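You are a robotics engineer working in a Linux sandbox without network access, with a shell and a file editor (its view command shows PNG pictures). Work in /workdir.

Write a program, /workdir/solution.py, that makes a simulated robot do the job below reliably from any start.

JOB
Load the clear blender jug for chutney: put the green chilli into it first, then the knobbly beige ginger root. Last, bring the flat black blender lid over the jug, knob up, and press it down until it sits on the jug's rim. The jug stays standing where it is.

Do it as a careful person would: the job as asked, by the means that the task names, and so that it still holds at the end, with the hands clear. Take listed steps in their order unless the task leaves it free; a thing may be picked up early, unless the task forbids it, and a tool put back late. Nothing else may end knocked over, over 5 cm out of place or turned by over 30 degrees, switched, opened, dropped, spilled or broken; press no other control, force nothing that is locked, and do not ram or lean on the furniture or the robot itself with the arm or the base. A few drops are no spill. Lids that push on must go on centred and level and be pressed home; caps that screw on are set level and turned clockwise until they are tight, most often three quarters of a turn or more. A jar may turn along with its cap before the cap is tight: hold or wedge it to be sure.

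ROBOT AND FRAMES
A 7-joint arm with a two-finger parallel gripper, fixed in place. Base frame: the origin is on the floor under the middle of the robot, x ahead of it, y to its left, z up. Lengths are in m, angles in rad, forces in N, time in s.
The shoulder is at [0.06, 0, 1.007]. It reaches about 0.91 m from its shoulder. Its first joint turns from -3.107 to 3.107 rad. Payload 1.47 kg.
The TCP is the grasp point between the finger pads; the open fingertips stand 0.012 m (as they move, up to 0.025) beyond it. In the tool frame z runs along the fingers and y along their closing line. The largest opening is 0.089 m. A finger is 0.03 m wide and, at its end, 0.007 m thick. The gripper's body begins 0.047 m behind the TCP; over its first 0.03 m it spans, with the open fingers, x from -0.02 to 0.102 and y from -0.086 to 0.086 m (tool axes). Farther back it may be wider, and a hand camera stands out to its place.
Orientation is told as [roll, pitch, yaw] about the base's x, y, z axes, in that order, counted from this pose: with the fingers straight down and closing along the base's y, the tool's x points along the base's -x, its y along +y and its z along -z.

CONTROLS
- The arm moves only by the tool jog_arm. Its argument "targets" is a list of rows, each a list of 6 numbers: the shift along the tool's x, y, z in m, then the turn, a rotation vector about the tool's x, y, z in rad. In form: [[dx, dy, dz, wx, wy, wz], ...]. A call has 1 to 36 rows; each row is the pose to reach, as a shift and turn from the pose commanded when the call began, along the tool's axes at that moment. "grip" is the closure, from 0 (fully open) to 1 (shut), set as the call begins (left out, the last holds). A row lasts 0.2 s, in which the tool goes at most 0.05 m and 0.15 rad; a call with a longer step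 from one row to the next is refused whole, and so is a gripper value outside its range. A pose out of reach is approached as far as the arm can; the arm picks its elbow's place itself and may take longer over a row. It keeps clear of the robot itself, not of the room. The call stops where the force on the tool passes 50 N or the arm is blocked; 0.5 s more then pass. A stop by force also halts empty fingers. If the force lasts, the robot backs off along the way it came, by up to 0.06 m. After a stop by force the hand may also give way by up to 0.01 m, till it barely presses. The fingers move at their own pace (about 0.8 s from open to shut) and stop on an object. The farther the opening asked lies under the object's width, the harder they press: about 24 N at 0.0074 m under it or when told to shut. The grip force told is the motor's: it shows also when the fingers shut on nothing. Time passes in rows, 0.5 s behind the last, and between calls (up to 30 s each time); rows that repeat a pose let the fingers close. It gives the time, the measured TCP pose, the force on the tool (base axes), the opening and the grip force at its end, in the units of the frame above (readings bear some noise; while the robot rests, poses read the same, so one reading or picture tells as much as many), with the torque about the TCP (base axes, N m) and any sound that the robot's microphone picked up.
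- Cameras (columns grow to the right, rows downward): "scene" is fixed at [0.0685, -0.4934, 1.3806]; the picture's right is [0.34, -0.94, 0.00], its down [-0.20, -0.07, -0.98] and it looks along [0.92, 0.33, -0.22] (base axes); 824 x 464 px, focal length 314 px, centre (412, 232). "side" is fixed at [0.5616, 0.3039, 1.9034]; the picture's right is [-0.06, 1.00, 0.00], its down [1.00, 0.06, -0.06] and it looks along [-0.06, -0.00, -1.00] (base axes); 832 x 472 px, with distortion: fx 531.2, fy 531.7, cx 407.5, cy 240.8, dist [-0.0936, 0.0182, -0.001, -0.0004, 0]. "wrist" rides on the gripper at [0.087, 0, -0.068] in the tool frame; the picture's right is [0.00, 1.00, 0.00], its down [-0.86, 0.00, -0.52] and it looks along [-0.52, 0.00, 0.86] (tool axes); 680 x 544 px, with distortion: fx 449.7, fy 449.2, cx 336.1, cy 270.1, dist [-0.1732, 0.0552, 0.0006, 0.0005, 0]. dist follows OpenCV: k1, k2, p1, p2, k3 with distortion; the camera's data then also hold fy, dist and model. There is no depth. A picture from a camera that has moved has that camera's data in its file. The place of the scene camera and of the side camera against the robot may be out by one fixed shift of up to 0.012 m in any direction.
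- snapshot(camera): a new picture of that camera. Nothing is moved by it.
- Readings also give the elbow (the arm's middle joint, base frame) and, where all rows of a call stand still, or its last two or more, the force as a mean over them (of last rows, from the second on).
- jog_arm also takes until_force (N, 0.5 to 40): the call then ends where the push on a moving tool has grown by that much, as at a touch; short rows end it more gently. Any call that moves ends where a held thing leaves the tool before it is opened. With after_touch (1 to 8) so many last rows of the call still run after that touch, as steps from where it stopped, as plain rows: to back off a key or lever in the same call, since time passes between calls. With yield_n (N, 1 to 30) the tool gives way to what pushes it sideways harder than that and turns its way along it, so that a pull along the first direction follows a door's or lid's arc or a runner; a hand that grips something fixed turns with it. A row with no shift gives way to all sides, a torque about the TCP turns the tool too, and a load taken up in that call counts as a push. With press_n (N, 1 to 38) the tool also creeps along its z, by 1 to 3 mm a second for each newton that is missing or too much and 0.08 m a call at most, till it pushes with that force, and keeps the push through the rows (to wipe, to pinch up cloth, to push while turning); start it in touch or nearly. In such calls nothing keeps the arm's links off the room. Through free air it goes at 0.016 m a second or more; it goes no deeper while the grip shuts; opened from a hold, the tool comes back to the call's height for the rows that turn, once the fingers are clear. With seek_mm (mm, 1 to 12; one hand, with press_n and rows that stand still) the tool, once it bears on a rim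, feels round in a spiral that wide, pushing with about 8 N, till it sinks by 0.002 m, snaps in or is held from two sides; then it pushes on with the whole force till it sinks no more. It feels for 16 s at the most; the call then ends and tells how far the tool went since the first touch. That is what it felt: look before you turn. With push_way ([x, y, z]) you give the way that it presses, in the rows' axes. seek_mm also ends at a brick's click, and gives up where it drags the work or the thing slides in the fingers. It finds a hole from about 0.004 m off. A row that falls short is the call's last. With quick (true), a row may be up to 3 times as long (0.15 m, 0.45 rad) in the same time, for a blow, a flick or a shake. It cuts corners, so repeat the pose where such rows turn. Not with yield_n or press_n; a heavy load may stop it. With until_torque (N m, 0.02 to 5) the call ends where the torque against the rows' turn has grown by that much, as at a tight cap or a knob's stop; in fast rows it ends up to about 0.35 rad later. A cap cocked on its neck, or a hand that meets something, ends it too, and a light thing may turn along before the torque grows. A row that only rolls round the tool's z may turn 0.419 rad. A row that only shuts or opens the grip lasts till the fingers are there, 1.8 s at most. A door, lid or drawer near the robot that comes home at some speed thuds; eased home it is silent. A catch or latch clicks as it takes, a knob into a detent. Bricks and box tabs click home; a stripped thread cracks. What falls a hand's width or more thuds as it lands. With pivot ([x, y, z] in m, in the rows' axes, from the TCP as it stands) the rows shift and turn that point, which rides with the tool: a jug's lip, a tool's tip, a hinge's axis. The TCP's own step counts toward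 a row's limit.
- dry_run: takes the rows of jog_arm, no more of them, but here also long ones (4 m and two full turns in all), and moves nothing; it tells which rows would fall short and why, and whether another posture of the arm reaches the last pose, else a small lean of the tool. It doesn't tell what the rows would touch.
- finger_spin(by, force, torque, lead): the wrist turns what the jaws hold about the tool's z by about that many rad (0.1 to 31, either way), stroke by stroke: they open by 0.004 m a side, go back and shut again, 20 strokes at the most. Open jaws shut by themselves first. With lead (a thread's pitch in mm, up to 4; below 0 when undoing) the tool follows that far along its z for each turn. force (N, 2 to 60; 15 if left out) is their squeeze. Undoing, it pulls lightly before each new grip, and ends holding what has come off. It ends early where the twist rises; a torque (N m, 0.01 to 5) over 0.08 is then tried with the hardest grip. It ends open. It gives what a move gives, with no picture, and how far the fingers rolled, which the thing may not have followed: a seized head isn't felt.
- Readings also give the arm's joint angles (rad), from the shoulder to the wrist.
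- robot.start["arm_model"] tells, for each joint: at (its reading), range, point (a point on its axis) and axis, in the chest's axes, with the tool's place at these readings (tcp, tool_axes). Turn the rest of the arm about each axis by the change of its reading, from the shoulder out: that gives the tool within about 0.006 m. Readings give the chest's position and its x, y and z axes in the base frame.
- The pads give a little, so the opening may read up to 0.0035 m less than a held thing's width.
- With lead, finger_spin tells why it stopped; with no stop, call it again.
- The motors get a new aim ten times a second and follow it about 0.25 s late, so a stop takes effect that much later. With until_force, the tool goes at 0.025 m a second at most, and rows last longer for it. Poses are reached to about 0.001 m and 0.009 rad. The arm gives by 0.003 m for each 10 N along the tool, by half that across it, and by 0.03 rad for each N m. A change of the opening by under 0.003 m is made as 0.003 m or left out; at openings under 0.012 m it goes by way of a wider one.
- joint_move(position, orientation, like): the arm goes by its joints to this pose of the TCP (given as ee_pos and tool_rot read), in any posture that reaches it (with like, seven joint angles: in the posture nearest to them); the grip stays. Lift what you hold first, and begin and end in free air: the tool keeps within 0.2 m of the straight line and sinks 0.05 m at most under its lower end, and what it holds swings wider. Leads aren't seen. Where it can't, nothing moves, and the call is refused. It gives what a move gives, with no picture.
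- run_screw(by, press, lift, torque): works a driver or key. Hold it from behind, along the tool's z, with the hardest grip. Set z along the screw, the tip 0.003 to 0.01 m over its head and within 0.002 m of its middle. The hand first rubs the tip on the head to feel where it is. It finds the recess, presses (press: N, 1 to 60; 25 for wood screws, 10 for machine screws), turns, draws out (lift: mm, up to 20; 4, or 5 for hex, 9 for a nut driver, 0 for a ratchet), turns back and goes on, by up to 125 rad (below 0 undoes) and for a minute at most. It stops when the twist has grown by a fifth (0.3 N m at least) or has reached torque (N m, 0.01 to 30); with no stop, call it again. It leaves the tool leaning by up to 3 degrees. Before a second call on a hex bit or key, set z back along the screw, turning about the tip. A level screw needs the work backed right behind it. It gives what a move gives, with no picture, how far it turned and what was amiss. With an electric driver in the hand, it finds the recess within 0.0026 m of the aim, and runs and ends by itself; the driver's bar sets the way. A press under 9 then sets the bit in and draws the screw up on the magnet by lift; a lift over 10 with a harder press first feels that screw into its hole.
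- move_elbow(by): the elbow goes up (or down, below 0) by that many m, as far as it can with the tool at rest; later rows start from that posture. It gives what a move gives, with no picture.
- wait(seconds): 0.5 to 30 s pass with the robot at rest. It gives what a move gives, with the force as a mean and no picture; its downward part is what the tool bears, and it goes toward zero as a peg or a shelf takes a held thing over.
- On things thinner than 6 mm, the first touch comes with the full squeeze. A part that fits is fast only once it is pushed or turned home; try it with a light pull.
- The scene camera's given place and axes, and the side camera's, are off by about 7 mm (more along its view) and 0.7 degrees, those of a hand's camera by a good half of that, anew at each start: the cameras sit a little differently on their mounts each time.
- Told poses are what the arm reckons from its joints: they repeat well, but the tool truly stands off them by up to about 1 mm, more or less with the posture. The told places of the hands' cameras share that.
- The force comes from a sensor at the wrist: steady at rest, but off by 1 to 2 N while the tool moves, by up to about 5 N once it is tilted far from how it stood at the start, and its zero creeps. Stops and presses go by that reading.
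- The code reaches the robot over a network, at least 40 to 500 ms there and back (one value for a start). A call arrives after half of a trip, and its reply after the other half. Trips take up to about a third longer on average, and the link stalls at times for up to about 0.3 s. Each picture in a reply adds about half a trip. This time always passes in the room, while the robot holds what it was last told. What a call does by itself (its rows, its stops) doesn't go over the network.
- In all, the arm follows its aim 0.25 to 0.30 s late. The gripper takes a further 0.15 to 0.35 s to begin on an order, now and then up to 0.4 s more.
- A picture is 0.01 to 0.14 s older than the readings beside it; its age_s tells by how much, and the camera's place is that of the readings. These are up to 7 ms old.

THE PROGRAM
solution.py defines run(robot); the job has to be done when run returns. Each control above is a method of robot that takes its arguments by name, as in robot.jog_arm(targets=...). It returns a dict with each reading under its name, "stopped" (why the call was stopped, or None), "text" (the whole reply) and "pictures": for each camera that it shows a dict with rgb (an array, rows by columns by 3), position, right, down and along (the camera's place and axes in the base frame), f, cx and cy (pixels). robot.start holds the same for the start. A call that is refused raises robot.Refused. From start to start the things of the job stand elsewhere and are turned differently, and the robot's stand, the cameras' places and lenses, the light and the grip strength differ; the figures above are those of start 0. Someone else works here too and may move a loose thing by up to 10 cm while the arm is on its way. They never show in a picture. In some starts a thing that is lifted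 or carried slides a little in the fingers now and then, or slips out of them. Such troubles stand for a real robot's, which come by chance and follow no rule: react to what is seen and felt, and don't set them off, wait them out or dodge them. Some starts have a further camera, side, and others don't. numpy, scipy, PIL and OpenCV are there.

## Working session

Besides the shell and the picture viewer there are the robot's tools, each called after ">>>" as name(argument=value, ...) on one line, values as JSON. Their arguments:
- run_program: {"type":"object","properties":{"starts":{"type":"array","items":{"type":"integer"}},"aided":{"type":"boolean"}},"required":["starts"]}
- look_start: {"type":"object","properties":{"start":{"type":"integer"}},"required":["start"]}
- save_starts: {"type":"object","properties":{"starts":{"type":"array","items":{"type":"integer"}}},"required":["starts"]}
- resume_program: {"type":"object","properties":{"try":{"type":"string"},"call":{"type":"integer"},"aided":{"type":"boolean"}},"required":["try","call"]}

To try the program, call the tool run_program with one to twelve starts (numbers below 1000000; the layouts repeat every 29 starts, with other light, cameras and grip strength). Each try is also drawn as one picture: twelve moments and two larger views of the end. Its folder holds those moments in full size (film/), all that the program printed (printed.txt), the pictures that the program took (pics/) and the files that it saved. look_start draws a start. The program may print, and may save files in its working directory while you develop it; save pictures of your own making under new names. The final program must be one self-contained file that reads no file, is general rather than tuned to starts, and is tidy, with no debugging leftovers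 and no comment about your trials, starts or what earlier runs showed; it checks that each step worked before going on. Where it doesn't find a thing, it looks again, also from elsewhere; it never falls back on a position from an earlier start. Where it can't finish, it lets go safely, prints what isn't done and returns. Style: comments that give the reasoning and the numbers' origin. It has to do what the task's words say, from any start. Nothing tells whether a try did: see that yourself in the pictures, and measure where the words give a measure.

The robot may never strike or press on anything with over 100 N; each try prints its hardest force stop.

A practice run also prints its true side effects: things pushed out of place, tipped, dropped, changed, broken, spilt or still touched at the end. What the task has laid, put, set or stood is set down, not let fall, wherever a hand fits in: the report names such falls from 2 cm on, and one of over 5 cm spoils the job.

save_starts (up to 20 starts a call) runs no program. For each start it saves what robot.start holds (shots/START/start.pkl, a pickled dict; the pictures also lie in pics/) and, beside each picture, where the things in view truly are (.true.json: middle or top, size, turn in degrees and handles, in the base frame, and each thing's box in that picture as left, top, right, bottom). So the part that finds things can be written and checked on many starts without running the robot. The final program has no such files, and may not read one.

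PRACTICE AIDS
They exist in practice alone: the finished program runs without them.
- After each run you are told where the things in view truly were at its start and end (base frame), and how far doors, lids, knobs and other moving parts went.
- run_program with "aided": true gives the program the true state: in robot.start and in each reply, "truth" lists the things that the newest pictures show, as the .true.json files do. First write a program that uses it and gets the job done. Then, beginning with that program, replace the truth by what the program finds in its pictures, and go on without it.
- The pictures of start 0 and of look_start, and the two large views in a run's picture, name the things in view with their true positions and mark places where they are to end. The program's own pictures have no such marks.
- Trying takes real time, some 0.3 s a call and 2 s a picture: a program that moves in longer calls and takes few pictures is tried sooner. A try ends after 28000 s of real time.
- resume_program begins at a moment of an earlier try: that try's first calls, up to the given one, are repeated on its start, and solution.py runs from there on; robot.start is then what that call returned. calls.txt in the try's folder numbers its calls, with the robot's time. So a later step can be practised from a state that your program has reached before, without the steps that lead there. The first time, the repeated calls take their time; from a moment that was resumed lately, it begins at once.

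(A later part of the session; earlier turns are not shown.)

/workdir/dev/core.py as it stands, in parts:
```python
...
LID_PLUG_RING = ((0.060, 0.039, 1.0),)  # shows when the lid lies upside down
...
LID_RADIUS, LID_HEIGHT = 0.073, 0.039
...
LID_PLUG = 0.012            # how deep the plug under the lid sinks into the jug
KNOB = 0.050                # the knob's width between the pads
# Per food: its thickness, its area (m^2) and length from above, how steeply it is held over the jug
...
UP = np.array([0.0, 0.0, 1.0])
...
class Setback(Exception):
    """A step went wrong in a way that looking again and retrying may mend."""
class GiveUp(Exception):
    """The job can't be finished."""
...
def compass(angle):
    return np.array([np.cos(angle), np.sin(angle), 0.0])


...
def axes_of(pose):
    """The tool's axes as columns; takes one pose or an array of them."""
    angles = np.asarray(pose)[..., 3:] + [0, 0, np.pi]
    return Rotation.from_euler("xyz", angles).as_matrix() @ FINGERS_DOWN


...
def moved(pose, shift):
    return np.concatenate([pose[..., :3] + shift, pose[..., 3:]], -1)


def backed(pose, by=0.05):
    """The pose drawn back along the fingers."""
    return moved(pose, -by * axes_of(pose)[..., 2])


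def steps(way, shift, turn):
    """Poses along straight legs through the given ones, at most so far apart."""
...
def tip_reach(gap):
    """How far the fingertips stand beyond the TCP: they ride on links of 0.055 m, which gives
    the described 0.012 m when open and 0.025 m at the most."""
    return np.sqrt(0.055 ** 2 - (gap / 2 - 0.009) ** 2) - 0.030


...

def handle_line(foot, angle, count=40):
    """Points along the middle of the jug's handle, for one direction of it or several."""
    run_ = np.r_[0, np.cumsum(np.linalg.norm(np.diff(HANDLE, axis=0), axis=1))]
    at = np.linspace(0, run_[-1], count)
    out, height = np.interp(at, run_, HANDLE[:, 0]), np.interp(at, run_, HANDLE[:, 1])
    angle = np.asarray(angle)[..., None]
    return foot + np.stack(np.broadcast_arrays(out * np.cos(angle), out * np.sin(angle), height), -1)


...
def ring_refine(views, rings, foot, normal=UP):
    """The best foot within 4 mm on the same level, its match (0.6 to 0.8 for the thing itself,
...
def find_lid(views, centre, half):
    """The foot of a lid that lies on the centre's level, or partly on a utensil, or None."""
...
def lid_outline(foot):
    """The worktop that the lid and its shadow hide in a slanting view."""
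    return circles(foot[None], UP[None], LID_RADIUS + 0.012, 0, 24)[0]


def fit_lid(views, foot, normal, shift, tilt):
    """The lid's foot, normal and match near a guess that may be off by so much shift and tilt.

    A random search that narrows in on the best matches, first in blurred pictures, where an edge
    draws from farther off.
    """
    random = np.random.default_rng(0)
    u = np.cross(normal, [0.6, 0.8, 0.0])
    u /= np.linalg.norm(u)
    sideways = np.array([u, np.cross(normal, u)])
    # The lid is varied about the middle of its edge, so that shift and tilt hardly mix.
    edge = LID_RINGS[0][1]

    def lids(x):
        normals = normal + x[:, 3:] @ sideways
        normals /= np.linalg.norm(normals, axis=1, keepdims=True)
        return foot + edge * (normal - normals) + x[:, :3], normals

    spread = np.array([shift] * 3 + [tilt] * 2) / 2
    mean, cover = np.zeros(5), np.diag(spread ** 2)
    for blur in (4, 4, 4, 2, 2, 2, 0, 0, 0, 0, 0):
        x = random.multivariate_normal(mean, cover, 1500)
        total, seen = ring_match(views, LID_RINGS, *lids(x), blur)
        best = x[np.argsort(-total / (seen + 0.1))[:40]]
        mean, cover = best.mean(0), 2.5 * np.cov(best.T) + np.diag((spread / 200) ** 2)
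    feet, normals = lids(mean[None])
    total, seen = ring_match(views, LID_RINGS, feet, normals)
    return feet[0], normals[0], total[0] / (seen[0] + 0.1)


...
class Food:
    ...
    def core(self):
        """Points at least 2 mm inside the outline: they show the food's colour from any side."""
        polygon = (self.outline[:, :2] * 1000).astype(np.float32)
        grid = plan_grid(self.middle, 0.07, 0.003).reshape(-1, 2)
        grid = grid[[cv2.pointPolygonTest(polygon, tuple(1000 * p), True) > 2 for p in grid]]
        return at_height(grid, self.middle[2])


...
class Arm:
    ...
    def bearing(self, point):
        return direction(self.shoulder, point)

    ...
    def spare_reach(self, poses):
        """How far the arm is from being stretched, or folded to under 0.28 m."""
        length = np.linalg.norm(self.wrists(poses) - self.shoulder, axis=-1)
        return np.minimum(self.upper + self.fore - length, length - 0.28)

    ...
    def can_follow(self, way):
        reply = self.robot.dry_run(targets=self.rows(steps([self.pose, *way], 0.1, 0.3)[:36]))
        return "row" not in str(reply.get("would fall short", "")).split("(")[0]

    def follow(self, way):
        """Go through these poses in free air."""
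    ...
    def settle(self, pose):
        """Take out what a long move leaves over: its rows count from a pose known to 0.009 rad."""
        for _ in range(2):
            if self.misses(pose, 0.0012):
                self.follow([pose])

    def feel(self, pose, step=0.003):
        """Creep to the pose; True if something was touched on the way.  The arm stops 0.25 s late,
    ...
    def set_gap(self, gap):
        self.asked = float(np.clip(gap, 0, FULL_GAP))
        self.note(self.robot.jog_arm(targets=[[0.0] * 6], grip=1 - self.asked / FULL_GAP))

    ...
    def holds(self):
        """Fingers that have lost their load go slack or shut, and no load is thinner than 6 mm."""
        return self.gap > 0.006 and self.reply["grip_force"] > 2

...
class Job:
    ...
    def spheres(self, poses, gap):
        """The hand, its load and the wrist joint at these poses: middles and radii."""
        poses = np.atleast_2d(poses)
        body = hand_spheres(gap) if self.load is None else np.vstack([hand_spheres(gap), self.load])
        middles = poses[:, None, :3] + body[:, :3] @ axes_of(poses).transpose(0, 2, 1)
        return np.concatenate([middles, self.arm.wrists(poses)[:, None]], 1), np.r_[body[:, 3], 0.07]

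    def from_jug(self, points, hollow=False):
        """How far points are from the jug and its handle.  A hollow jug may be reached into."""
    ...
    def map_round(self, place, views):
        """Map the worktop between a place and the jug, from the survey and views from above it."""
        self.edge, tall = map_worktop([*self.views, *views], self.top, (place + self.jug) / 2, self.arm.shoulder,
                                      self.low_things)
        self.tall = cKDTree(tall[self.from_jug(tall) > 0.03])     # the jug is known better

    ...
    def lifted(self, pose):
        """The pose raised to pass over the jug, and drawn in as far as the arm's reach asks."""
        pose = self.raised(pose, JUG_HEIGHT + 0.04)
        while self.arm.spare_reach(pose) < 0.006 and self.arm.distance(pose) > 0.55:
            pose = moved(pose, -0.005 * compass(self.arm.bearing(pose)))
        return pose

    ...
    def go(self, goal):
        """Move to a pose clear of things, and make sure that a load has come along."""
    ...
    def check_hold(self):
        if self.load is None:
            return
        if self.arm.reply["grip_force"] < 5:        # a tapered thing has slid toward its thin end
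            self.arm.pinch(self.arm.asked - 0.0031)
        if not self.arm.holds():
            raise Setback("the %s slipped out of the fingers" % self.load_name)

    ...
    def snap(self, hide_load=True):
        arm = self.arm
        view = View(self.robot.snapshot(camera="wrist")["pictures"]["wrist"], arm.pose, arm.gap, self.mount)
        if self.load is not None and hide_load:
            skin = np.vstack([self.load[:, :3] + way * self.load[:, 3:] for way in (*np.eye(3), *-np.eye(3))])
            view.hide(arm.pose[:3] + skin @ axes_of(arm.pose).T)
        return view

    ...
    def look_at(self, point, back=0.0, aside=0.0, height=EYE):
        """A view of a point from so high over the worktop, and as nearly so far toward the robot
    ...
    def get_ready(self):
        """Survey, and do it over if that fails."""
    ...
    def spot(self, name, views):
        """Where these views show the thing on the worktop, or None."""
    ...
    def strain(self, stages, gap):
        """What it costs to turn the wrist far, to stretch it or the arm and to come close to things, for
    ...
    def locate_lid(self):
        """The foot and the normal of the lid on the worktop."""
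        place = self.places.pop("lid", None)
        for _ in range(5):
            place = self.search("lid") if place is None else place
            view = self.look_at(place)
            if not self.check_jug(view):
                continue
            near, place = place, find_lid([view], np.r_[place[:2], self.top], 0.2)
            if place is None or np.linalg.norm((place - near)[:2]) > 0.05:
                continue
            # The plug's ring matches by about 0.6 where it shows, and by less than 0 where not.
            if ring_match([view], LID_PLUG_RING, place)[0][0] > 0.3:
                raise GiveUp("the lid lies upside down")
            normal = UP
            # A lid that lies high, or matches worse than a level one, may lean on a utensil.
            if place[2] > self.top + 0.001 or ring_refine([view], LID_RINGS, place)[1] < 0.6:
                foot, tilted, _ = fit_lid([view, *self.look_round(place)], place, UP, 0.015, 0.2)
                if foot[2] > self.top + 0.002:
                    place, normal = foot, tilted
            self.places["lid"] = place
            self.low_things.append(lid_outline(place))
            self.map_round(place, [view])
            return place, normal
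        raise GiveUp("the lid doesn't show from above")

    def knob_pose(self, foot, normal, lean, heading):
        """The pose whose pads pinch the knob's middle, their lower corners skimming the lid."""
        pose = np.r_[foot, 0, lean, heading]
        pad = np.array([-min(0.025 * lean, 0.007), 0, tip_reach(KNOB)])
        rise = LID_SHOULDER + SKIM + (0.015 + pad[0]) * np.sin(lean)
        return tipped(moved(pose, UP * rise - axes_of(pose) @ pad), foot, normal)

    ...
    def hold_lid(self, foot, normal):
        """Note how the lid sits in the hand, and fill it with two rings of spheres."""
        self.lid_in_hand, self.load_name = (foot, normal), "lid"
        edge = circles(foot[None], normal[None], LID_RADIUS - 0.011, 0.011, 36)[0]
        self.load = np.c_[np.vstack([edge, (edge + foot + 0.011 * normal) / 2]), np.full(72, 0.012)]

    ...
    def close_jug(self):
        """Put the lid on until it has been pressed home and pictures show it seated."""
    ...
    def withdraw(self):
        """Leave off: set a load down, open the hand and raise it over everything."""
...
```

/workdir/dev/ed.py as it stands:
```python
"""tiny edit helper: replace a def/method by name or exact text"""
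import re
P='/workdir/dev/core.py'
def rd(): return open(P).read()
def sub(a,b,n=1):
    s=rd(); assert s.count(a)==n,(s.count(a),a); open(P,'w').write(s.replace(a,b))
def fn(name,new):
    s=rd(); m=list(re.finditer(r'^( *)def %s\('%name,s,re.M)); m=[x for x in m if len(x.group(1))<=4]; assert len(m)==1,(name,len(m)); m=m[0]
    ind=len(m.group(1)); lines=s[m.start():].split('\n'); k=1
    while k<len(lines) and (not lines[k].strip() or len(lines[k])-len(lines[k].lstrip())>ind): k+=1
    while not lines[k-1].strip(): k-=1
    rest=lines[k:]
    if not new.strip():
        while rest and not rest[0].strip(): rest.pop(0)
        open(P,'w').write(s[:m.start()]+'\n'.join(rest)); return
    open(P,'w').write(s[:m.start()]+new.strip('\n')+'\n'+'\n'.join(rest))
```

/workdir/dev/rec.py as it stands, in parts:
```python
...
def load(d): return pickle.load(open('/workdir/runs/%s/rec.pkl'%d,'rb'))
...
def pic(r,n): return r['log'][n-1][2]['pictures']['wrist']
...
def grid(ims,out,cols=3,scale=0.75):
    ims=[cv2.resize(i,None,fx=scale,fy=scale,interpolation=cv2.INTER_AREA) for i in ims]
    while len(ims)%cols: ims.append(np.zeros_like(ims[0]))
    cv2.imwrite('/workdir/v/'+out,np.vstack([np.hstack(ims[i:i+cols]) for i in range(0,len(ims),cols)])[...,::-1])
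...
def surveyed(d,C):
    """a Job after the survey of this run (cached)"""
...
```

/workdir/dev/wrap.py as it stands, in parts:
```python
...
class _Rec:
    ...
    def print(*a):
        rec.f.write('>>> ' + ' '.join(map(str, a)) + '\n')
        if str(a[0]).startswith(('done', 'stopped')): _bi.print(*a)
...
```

View /workdir/v/a.png

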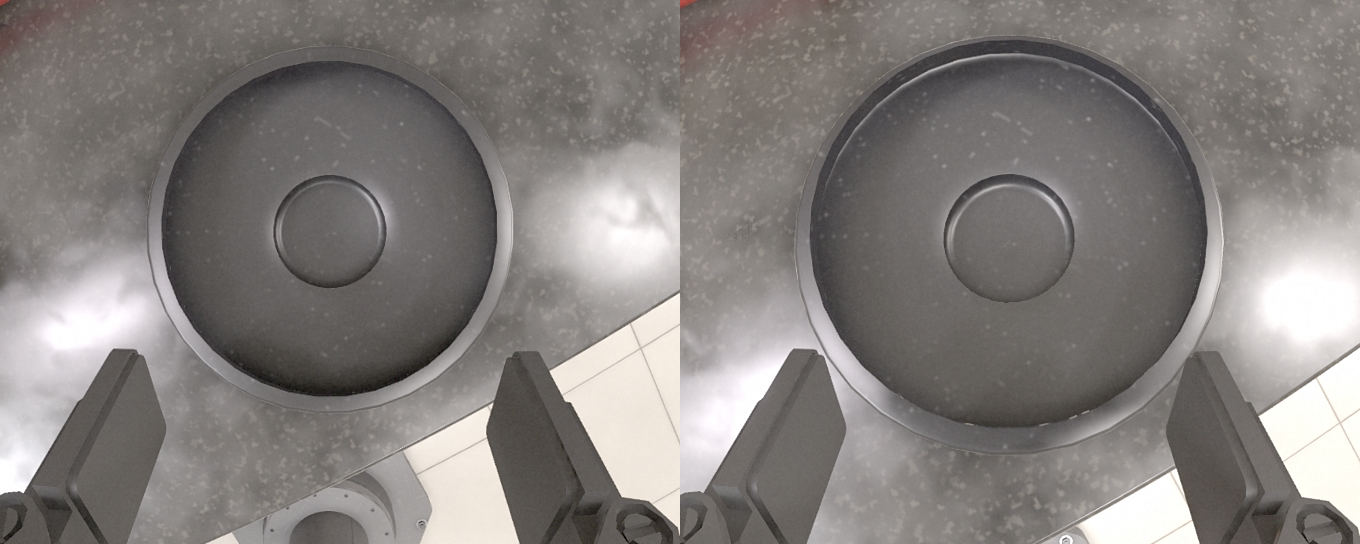

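```bash
cd /workdir/dev && cat > e16.py <<'EOF'
from ed import *
sub('''KNOB = 0.050 ''','''LID_RIM = (0.067, 0.028)    # midway between edge and plug of a lid on its knob: radius, height
KNOB = 0.050 ''')
sub('''def handle_line(''','''def sideways(point, way, slope, side):
    """The pose whose fingers, one over the other, point this compass way and so steeply down, and
    reach 12 mm past the point.  The side, 1 or -1, is that of the camera."""
    return backed(np.r_[point, side * (np.pi / 2 - slope), 0, way + side * np.pi / 2], tip_reach(0.03) - 0.012)


def handle_line(''')
sub('''    sideways = np.array([u, np.cross(normal, u)])
''','''    across = np.array([u, np.cross(normal, u)])
''')
sub('''x[:, 3:] @ sideways''','''x[:, 3:] @ across''')
sub('''                raise GiveUp("the lid lies upside down")
''','''                self.turn_lid_over(view, ring_refine([view], LID_PLUG_RING, np.r_[place[:2], self.top])[0])
                raise Setback("the lid lay upside down and had to be turned over")
''')
sub('''    def knob_pose(self''','''    def plan_turnovers(self, foot, gap):
        """Ways to turn over a lid that lies on its knob, with their costs: the pose that pinches its
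        rim, those that spin it in the air, and those that lay it down again on the same spot."""
        # The flattest slope at which the lower knuckle clears the worktop.  The lid sits askew in the
        # fingers by as much, so once spun it hangs down by the hand's slope plus this one.
        slope, (radius, height), options = 0.7, LID_RIM, []
        for turn, side in itertools.product(np.linspace(-1.2, 1.2, 13), (1, -1)):
            way = self.arm.bearing(foot) + turn

            def rim(hang):
                """Where the rim is when the lid stands on its far side at this angle."""
                return foot + radius * (1 - 2 * np.cos(hang)) * compass(way) + 2 * radius * np.sin(hang) * UP

            pinch = sideways(rim(0) + height * UP, way, slope, side)
            top = rim(0.8) + 0.075 * UP         # the lid's far side passes 0.03 m over the worktop
            spin = [sideways(top, way, slope, side), np.r_[top, 0, np.pi / 2 - 0.4, way],
                    sideways(top, way, 0.1, -side)]
            lay = [sideways(rim(0.8), way, 0.1, -side), sideways(rim(0.5) + 0.01 * UP, way, 0.3, -side),
                   sideways(rim(0.2) + 0.01 * UP, way, slope, -side)]
            poses = steps([backed(pinch), pinch, *spin, *lay, backed(lay[-1])], 0.03, 0.25)
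            lids = poses[:, :3] + axes_of(poses) @ ((foot + height * UP - pinch[:3]) @ axes_of(pinch))
            tight = np.maximum(LID_RADIUS + 0.01 - self.from_jug(lids[3:]), 0).max()
            cost = self.strain(poses[:, None], gap)[0] + abs(turn) + tight / 0.003
            options += [(cost, (pinch, spin, lay))] * bool(np.isfinite(cost))
        return options

    def turn_lid_over(self, view, foot):
        """Pinch the rim of a lid that lies on its knob, spin the hand by half a turn and lay it down."""
        arm, gap = self.arm, 0.034              # the rim is 0.024 m thick, slantwise
        self.low_things.append(lid_outline(foot))
        self.map_round(foot, [view])
        for _, (pinch, spin, lay) in sorted(self.plan_turnovers(foot, gap), key=lambda option: option[0]):
            if arm.can_follow([self.lifted(backed(pinch)), pinch, *spin, *lay]):
                break
        else:
            raise GiveUp("the lid lies upside down where the hand can't turn it over")
        self.places["lid"] = foot
        arm.set_gap(gap)
        self.go(self.lifted(backed(pinch)))
        self.go(backed(pinch))
        arm.settle(backed(pinch))
        if not arm.feel(pinch):
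            arm.set_gap(0)
        if not (arm.holds() and abs(arm.gap - 0.022) < 0.006):
            arm.set_gap(gap)
            arm.follow([backed(pinch)])
            raise Setback("the fingers didn't close on the upturned lid's rim")
        tool, self.taken_at = axes_of(arm.pose), (arm.pose, backed(pinch), gap)
        self.hold_lid((self.places.pop("lid") + LID_HEIGHT * UP - arm.pose[:3]) @ tool, -UP @ tool)
        arm.follow([*spin, moved(lay[0], 0.03 * UP)])
        self.check_hold()
        arm.feel(lay[0])
        # With its far side on the worktop, the lid rides down on the lower finger.
        arm.set_gap(gap + 0.01)
        self.load, self.places["lid"] = None, foot
        for pose in (*lay[1:], backed(lay[-1])):
            arm.feel(pose, step=0.005)
        arm.follow([self.lifted(arm.pose)])

    def knob_pose(self''')
EOF
python e16.py; awk 'length>115' core.py; cat > t31.py <<'EOF'
from rec import *
C=core(); r,job=surveyed('061_start157',C); job.low_things=[C.lid_outline(job.places['lid'])]
foot=job.places.pop('lid'); job.map_round(foot,[])
o=sorted(job.plan_turnovers(foot,0.034),key=lambda o:o[0]); print(len(o),[round(x[0],1) for x in o])
p,spin,lay=o[0][1]
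np.set_printoptions(precision=3,suppress=True)
for q,g in [(p,.034)]+[(q,.024) for q in spin]+[(q,.044) for q in lay]:
    pts,rad=job.spheres(q,g); print(q,'low %.4f'%((pts[0,:,2]-rad).min()-job.top),'reach %.3f'%job.arm.spare_reach(q), C.axes_of(q)[:,2])
ps=C.steps(lay,0.005,0.03); pts,rad=job.spheres(ps,.044); print((pts[...,2]-rad).min(1)-job.top)
ps=C.steps([p,*spin,C.moved(lay[0],0.03*C.UP),lay[0]],0.02,0.2)
tool=C.axes_of(p); job.hold_lid((foot+C.LID_HEIGHT*C.UP-p[:3])@tool,-C.UP@tool)
pts,rad=job.spheres(ps,.024); print((pts[...,2]-rad).min(1)-job.top)
EOF
python t31.py
```

```text
9 [np.float64(0.9), np.float64(1.0), np.float64(1.1), np.float64(1.1), np.float64(1.2), np.float64(1.9), np.float64(1.9), np.float64(2.8), np.float64(3.1)]
[ 0.581  0.1    0.836 -0.871  0.    -0.478] low 0.0035 reach 0.086 [ 0.352  0.679 -0.644]
[ 0.599  0.136  0.979 -0.871  0.    -0.478] low 0.1501 reach 0.117 [ 0.352  0.679 -0.644]
[0.604 0.144 0.971 0.    1.171 1.093] low 0.1473 reach 0.094 [ 0.424  0.818 -0.389]
[0.598 0.133 0.972 1.471 0.    2.664] low 0.1132 reach 0.081 [ 0.458  0.884 -0.1  ]
[0.598 0.133 0.897 1.471 0.    2.664] low 0.0316 reach 0.090 [ 0.458  0.884 -0.1  ]
[0.587 0.112 0.878 1.271 0.    2.664] low 0.0238 reach 0.081 [ 0.439  0.848 -0.296]
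[0.582 0.102 0.845 0.871 0.    2.664] low 0.0089 reach 0.087 [ 0.352  0.679 -0.644]
[0.03  0.029 0.028 0.027 0.026 0.025 0.024 0.023 0.023 0.022 0.022 0.021
 0.021 0.021 0.02  0.02  0.018 0.016 0.014 0.011 0.009]
[ 0.025  0.043  0.061  0.079  0.096  0.114  0.132  0.15   0.149  0.142
  0.134  0.126  0.118  0.111  0.104  0.098  0.092  0.087  0.083  0.079
  0.076  0.074  0.073  0.072  0.072  0.073  0.074  0.07   0.066  0.062
  0.057  0.053  0.049  0.045  0.042  0.038  0.036  0.034  0.033  0.033
  0.033  0.035  0.037  0.04   0.044  0.048  0.054  0.06   0.067  0.052
  0.037  0.022  0.007 -0.008]
```

```bash
cd /workdir/dev && cat > hook_flip.py <<'EOF'


def run(robot):
    job = Job(robot); job.get_ready()
    try:
        job.close_jug(); print('done')
    except GiveUp as e:
        job.withdraw(); print('stopped', e)
EOF
cat core.py hook_flip.py wrap.py > ../solution.py
```

```text
(no output)
```

>>> resume_program(try="060_start157", call=89, aided=true)

```text
start 157: the program ran to its end; ended at 897 s after 232 calls; force stops 0; side effects: tongs was pushed out of place; picture: runs/062_start157/film.png
truly, at the start (base frame, m): chilli middle [0.319, 0.393, 0.81], turned 127.0 degrees; blender jug middle [0.555, 0.379, 0.903], turned -45.0 degrees; ginger root middle [0.259, 0.675, 0.814], turned -93.0 degrees; blender lid middle [0.644, 0.106, 0.819], turned 171.0 degrees
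truly, at the end (base frame, m): chilli middle [0.549, 0.392, 0.854], turned 12.0 degrees; blender jug middle [0.555, 0.379, 0.903], turned -45.0 degrees; ginger root middle [0.522, 0.385, 0.857], turned -57.0 degrees; blender lid middle [0.741, 0.361, 0.824], turned 150.0 degrees; lid middle [0.873, 0.501, 0.94], turned -27.0 degrees; tongs middle [0.79, 0.406, 0.815], turned -48.0 degrees; wooden spatula middle [0.799, 0.525, 0.869], turned -133.0 degrees; oil spoon middle [0.747, 0.466, 0.807], turned 132.0 degrees; black pepper jar middle [1.007, 0.449, 1.045], turned -135.0 degrees; oil jar middle [0.873, 0.501, 0.874], turned -27.0 degrees; steel oil bowl middle [0.78, 0.546, 0.831], turned -45.0 degrees; lid middle [0.954, 0.512, 0.913], turned -45.0 degrees; spice rack middle [1.005, 0.45, 0.951], turned -45.0 degrees; turmeric jar middle [0.997, 0.439, 0.923], turned -135.0 degrees; iron turner middle [0.754, 0.67, 0.968], turned -100.0 degrees; right burner knob middle [0.574, 0.611, 0.881], turned to 0.0 degrees (shut 0.0, open 170.0)
truly, parts that move: right burner knob turns from 0 (shut) to 170 (open) degrees: 0 at the start, 0 to 0 on the way, 0 at the end; right pot cupboard door turns from 0 (shut) to 108 (open) degrees: 0 at the start, 0 to 0 on the way, 0 at the end; top right drawers drawer slides from 0 (shut) to 475 (open) mm: 0 at the start, 0 to 0 on the way, 0 at the end; spice rack drawer slides from 0 (shut) to 70 (open) mm: 0 at the start, 0 to 0 on the way, 0 at the end
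stopped the lid lies upside down where the hand can't turn it over
```

```bash
cd /workdir && cp dev/core_v12.py solution.py; sed -n 18,48p runs/062_start157/log.txt | sed -E 's/chi\[[^ ]* //; s/gin\[[^ ]* //; s/jug\[[^ ]* //' | cut -c1-200
```

```text
18 jog_ {'targets': 22} 242.1 [0.572,0.1545,1.0977] [-0.012,0.487,-2.854] F[-0.1,-0.4,0.0] gap 0.0883 q[1.0,-0.2,-0.6,2.0,-0.2,0.8,0.1]   
19 join  244.1 [0.5718,0.1549,1.0988] [0.002,0.487,-2.847] F[0.0,-0.6,0.1] gap 0.0883 q[0.3,-0.2,0.0,2.0,0.0,0.8,-0.0]   
20 snap   lid[0.619,0.169,0.819]/163.0/180
21 dry_ {'targets': 36} every row is in reach 
22 jog_ {'targets': 1,'grip': 0.6179775280898876} 251.2 [0.5718,0.155,1.0991] [0.002,0.487,-2.847] F[-0.3,-0.6,0.0] gap 0.0336 q[0.3,-0.2,0.0,2.0,0.0,0.8,0.0]   
23 jog_ {'targets': 19} 256.1 [0.5659,0.0673,1.0778] [-0.869,-0.005,2.663] F[-0.1,-0.8,0.4] gap 0.0336 q[0.1,-0.1,-0.3,2.1,0.9,1.1,-0.1]   
24 jog_ {'targets': 7} 258.5 [0.5665,0.0686,0.8687] [-0.867,0.003,2.668] F[0.0,-0.7,0.3] gap 0.0336 q[0.1,0.2,-0.3,2.3,1.3,0.9,-0.7]   
25 jog_ {'targets': 17,'until_force': 3.5} 262.9 [0.5835,0.1021,0.8362] [-0.876,0.005,2.67] F[-0.4,-1.2,1.4] gap 0.0336 q[0.2,0.3,-0.2,2.2,1.5,0.8,-0.7]   
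26 jog_ {'targets': 1,'grip': 1.0} 264.7 [0.5852,0.1013,0.8401] [-0.888,0.0,2.668] F[-0.1,-1.2,8.3] gap 0.0 q[0.2,0.3,-0.2,2.2,1.5,0.8,-0.7]   
27 jog_ {'targets': 1,'grip': 0.6179775280898876} 267.0 [0.5848,0.1012,0.8397] [-0.888,0.0,2.668] F[0.1,-0.7,0.2] gap 0.0339 q[0.2,0.3,-0.2,2.2,1.5,0.8,-0.7]   
28 jog_ {'targets': 3} 268.6 [0.5649,0.0687,0.8643] [-0.859,-0.002,2.664] F[0.2,-0.7,0.4] gap 0.0339 q[0.1,0.2,-0.3,2.3,1.3,0.9,-0.7]   
>>> the fingers didn't close on the upturned lid's rim
29 wait {'seconds': 1.0} 270.5 [0.5647,0.0689,0.8645] [-0.859,-0.002,2.664] F[0.1,-0.7,0.3] gap 0.0339 q[0.1,0.2,-0.3,2.3,1.3,0.9,-0.7]   
30 jog_ {'targets': 18} 275.1 [0.5754,0.1569,1.0998] [0.004,0.482,-2.845] F[-0.1,-0.7,-0.1] gap 0.0339 q[0.3,-0.2,-0.0,2.0,-0.0,0.8,0.0]   
31 jog_ {'targets': 1,'grip': 0.0} 276.9 [0.5754,0.1567,1.0994] [0.004,0.482,-2.845] F[-0.2,-0.6,0.0] gap 0.0883 q[0.3,-0.2,-0.0,2.0,-0.0,0.8,0.0]   
32 snap   lid[0.628,0.185,0.819]/162.0/180
33 dry_ {'targets': 36} every row is in reach 
34 jog_ {'targets': 1,'grip': 0.6179775280898876} 285.0 [0.5754,0.1567,1.0994] [0.004,0.482,-2.845] F[0.0,-0.5,-0.2] gap 0.0339 q[0.3,-0.2,-0.0,2.0,-0.0,0.8,0.0]   
35 jog_ {'targets': 30} 292.0 [0.5576,0.094,1.0773] [0.876,0.0,-0.654] F[0.1,-0.6,0.1] gap 0.0339 q[1.0,-0.4,-0.9,2.3,0.5,0.6,-2.8]   
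36 jog_ {'targets': 7} 294.4 [0.5559,0.0943,0.8685] [0.869,0.003,-0.651] F[0.1,-0.3,0.4] gap 0.0339 q[1.7,-0.8,-1.7,2.5,0.2,0.0,-2.9]   
37 jog_ {'targets': 2} 295.8 [0.5576,0.0928,0.8683] [0.867,0.002,-0.66] F[-0.1,-0.6,0.3] gap 0.0339 q[1.7,-0.8,-1.7,2.5,0.0,0.0,-2.8]   
38 jog_ {'targets': 17,'until_force': 3.5} 300.2 [0.5805,0.1241,0.8358] [0.876,-0.006,-0.659] F[-0.2,-1.1,1.3] gap 0.0339 q[2.0,-0.9,-1.9,2.5,-0.1,-0.1,-2.7]   
39 jog_ {'targets': 1,'grip': 1.0} 302.1 [0.5804,0.1243,0.8359] [0.876,-0.006,-0.659] F[-0.1,-0.8,0.5] gap 0.0 q[2.0,-0.9,-1.9,2.5,-0.1,-0.1,-2.7]   
40 jog_ {'targets': 1,'grip': 0.6179775280898876} 303.8 [0.5805,0.1241,0.8359] [0.876,-0.006,-0.659] F[0.0,-0.9,0.0] gap 0.0339 q[2.0,-0.9,-1.9,2.5,-0.1,-0.1,-2.7]   
41 jog_ {'targets': 3} 305.4 [0.5569,0.0945,0.868] [0.868,0.0,-0.653] F[-0.2,-0.6,0.0] gap 0.0339 q[1.7,-0.8,-1.8,2.5,-0.1,0.0,-2.7]   
>>> the fingers didn't close on the upturned lid's rim
42 wait {'seconds': 1.0} 307.4 [0.5572,0.0943,0.868] [0.868,0.002,-0.653] F[-0.2,-0.7,0.2] gap 0.0339 q[1.7,-0.8,-1.8,2.5,-0.1,0.0,-2.7]   
43 jog_ {'targets': 30} 314.4 [0.5845,0.1698,1.0999] [-0.002,0.489,-2.829] F[-0.2,-0.6,-0.3] gap 0.0339 q[0.9,-0.1,-0.5,2.0,-0.1,0.8,0.1]   
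44 jog_ {'targets': 1,'grip': 0.0} 316.4 [0.5845,0.1699,1.0996] [-0.002,0.489,-2.829] F[-0.1,-0.7,-0.3] gap 0.089 q[0.9,-0.1,-0.5,2.0,-0.1,0.8,0.1]   
45 join  318.3 [0.5839,0.1705,1.0992] [-0.002,0.489,-2.828] F[-0.1,-0.5,-0.2] gap 0.089 q[0.3,-0.1,-0.0,2.0,0.0,0.8,0.0]   
46 snap   lid[0.637,0.199,0.819]/164.0/180
```

```bash
cd /workdir/dev && cat > hook_flip1.py <<'EOF'


def run(robot):
    job = Job(robot); job.get_ready(); arm = job.arm
    place = job.places.pop('lid')
    view = job.look_at(place)
    place = find_lid([view], place, 0.2)
    foot = ring_refine([view], LID_PLUG_RING, np.r_[place[:2], job.top])[0]
    print('foot', place, foot)
    job.low_things.append(lid_outline(foot)); job.map_round(foot, [view])
    pinch, spin, lay = min(job.plan_turnovers(foot, 0.034), key=lambda o: o[0])[1]
    job.places['lid'] = foot
    arm.set_gap(0.034); job.go(job.lifted(backed(pinch))); job.go(backed(pinch)); arm.settle(backed(pinch))
    for d in (0.03, 0.02, 0.01, 0.0):
        arm.feel(backed(pinch, d)); job.snap()
    for g in (0.028, 0.022, 0.016):
        arm.set_gap(g); job.snap()
EOF
cat core.py hook_flip1.py wrap.py > ../solution.py
```

```text
(no output)
```

>>> resume_program(try="060_start157", call=89, aided=true)

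```text
start 157: the program ran to its end; ended at 277 s after 37 calls; force stops 0; side effects: mixer lid is still touched; picture: runs/063_start157/film.png
truly, at the start (base frame, m): chilli middle [0.319, 0.393, 0.81], turned 127.0 degrees; blender jug middle [0.555, 0.379, 0.903], turned -45.0 degrees; ginger root middle [0.259, 0.675, 0.814], turned -93.0 degrees; blender lid middle [0.644, 0.106, 0.819], turned 171.0 degrees
truly, at the end (base frame, m): chilli middle [0.549, 0.392, 0.854], turned 12.0 degrees; blender jug middle [0.555, 0.379, 0.903], turned -45.0 degrees; ginger root middle [0.522, 0.385, 0.857], turned -57.0 degrees; blender lid middle [0.624, 0.177, 0.826], turned 163.0 degrees; tongs middle [0.735, 0.347, 0.815], turned -42.0 degrees; dish cloth middle [0.888, -0.105, 0.801], its own corners [[0.772, -0.102, 0.801], [0.881, -0.217, 0.801], [0.999, -0.11, 0.801], [0.89, 0.006, 0.801]], 100% lying open; oil spoon middle [0.718, 0.435, 0.807], turned 127.0 degrees; right pot cupboard door middle [0.533, 0.159, 0.458], turned to 0.0 degrees (shut 0.0, open 108.0); steel pan lid middle [0.976, 0.128, 0.832], turned -45.0 degrees; top right drawers drawer middle [0.948, 0.029, 0.688], slid to 0.0 (shut 0.0, open 0.475)
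truly, parts that move: right burner knob turns from 0 (shut) to 170 (open) degrees: 0 at the start, 0 to 0 on the way, 0 at the end; right pot cupboard door turns from 0 (shut) to 108 (open) degrees: 0 at the start, 0 to 0 on the way, 0 at the end; top right drawers drawer slides from 0 (shut) to 475 (open) mm: 0 at the start, 0 to 0 on the way, 0 at the end
```

```bash
cd /workdir && cp dev/core_v12.py solution.py; sed -n 21,48p runs/063_start157/log.txt | sed -E 's/chi\[[^ ]* //; s/gin\[[^ ]* //; s/jug\[[^ ]* //; s/q\[[^]]*\]//' | cut -c1-150; cd dev; python - <<'EOF'
from rec import *
r=load('063_start157')
ns=[i+1 for i,l in enumerate(r['log']) if l[0]=='snapshot'][9:]
ims=[]
for n in [ns[0],ns[2],ns[3],ns[5]]:
    im=pic(r,n)['rgb'][130:,140:560]; ims.append(np.ascontiguousarray((255*(im/255.)**0.55).astype(np.uint8)))
grid(ims,'a.png',4,0.85)
EOF
```

```text
>>> foot [0.61970264 0.17003012 0.79984554] [0.61895996 0.17004445 0.79984554]
21 jog_ {'targets': 1,'grip': 0.6179775280898876} 252.9 [0.5735,0.1547,1.0992] [0.0,0.483,-2.852] F[-0.2,-0.5,0.0] gap 0.0336    
22 jog_ {'targets': 18} 257.5 [0.5667,0.0675,1.0775] [-0.869,-0.002,2.67] F[-0.2,-0.6,0.4] gap 0.0336    
23 jog_ {'targets': 7} 259.9 [0.566,0.0686,0.8679] [-0.872,0.002,2.663] F[0.0,-0.5,0.2] gap 0.0336    
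24 jog_ {'targets': 7,'until_force': 3.5} 262.3 [0.5742,0.0816,0.8552] [-0.872,0.002,2.665] F[0.2,-0.7,0.2] gap 0.0336    
25 snap   lid[0.619,0.169,0.819]/163.0/180
26 jog_ {'targets': 4,'until_force': 3.5} 264.8 [0.5768,0.0879,0.8494] [-0.872,0.002,2.665] F[-0.1,-0.6,0.2] gap 0.0336    
27 snap   lid[0.619,0.169,0.819]/163.0/180
28 jog_ {'targets': 4,'until_force': 3.5} 267.2 [0.5802,0.0951,0.8418] [-0.872,0.002,2.665] F[0.1,-0.7,0.1] gap 0.0336    
29 snap   lid[0.619,0.169,0.819]/163.0/180
30 jog_ {'targets': 4,'until_force': 3.5} 269.7 [0.5839,0.1017,0.8369] [-0.867,-0.007,2.672] F[0.1,-1.1,1.3] gap 0.0336    
31 snap   lid[0.622,0.176,0.823]/164.0/172
32 jog_ {'targets': 1,'grip': 0.6853932584269662} 272.0 [0.5838,0.1013,0.8371] [-0.867,-0.007,2.672] F[-0.1,-1.2,1.4] gap 0.0275    
33 snap   lid[0.621,0.175,0.824]/164.0/168
34 jog_ {'targets': 1,'grip': 0.752808988764045} 274.2 [0.5837,0.1013,0.8373] [-0.869,-0.005,2.672] F[-0.2,-0.7,1.1] gap 0.0224    
35 snap   lid[0.623,0.176,0.825]/163.0/166
36 jog_ {'targets': 1,'grip': 0.8202247191011236} 276.5 [0.5845,0.1017,0.838] [-0.873,-0.004,2.674] F[0.2,-0.1,3.5] gap 0.0147    
37 snap   lid[0.624,0.177,0.826]/163.0/164
```

View /workdir/v/a.png

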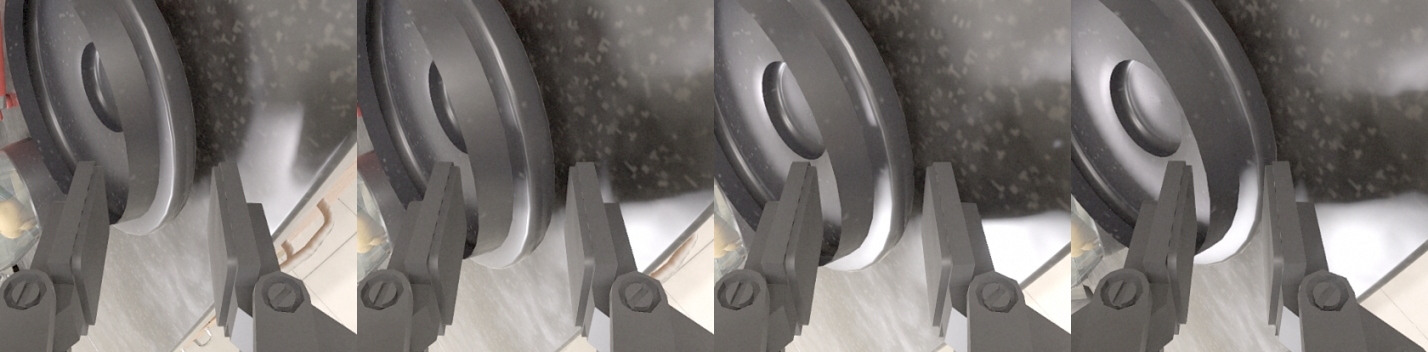

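```bash
cd /workdir && md5sum solution.py dev/core_v12.py && wc -l dev/core_v12.py && ls dev | head -100 && ls
```

```text
73f4aee5527e6c0539d6d5496a6a97ab  solution.py
73f4aee5527e6c0539d6d5496a6a97ab  dev/core_v12.py
1767 dev/core_v12.py
base.py
cal.pkl
calls.pkl
core.py
core_v1.py
core_v10.py
core_v11.py
core_v12.py
core_v2.py
core_v3.py
core_v4.py
core_v5.py
core_v6.py
core_v7_debug.py
core_v8.py
core_v9.py
e1.py
e10.py
e11.py
e12.py
e13.py
e14.py
e15.py
e16.py
e2.py
e3.py
e4.py
e5.py
e6.py
e7.py
e8.py
e9.py
ed.py
ex1.py
ex2.py
ex3.py
ex4.py
ex5.py
ex6.py
hook_cramp.py
hook_drag.py
hook_flip.py
hook_flip1.py
hook_food.py
hook_gin.py
hook_lid.py
hook_look.py
hook_plan.py
hook_sway.py
hook_turn.py
lg.sh
load.py
mp.py
ms.sh
ms2.sh
p1.py
p2.py
p3.py
p4.py
p5.py
p6.py
p7.py
p8.py
p9.py
pics.py
rec.py
stuck.pkl
t1.py
t10.py
t11.py
t12.py
t13.py
t14.py
t15.py
t16.py
t17.py
t18.py
t19.py
t2.py
t20.py
t21.py
t22.py
t23.py
t24.py
t25.py
t26.py
t27.py
t28.py
t29.py
t3.py
t30.py
t31.py
t4.py
t5.py
t6.py
t7.py
t8.py
t9.py
vis.py
wrap.py
cases
dev
mont.py
pics
runs
shots
solution.py
start0
summ.py
v
```

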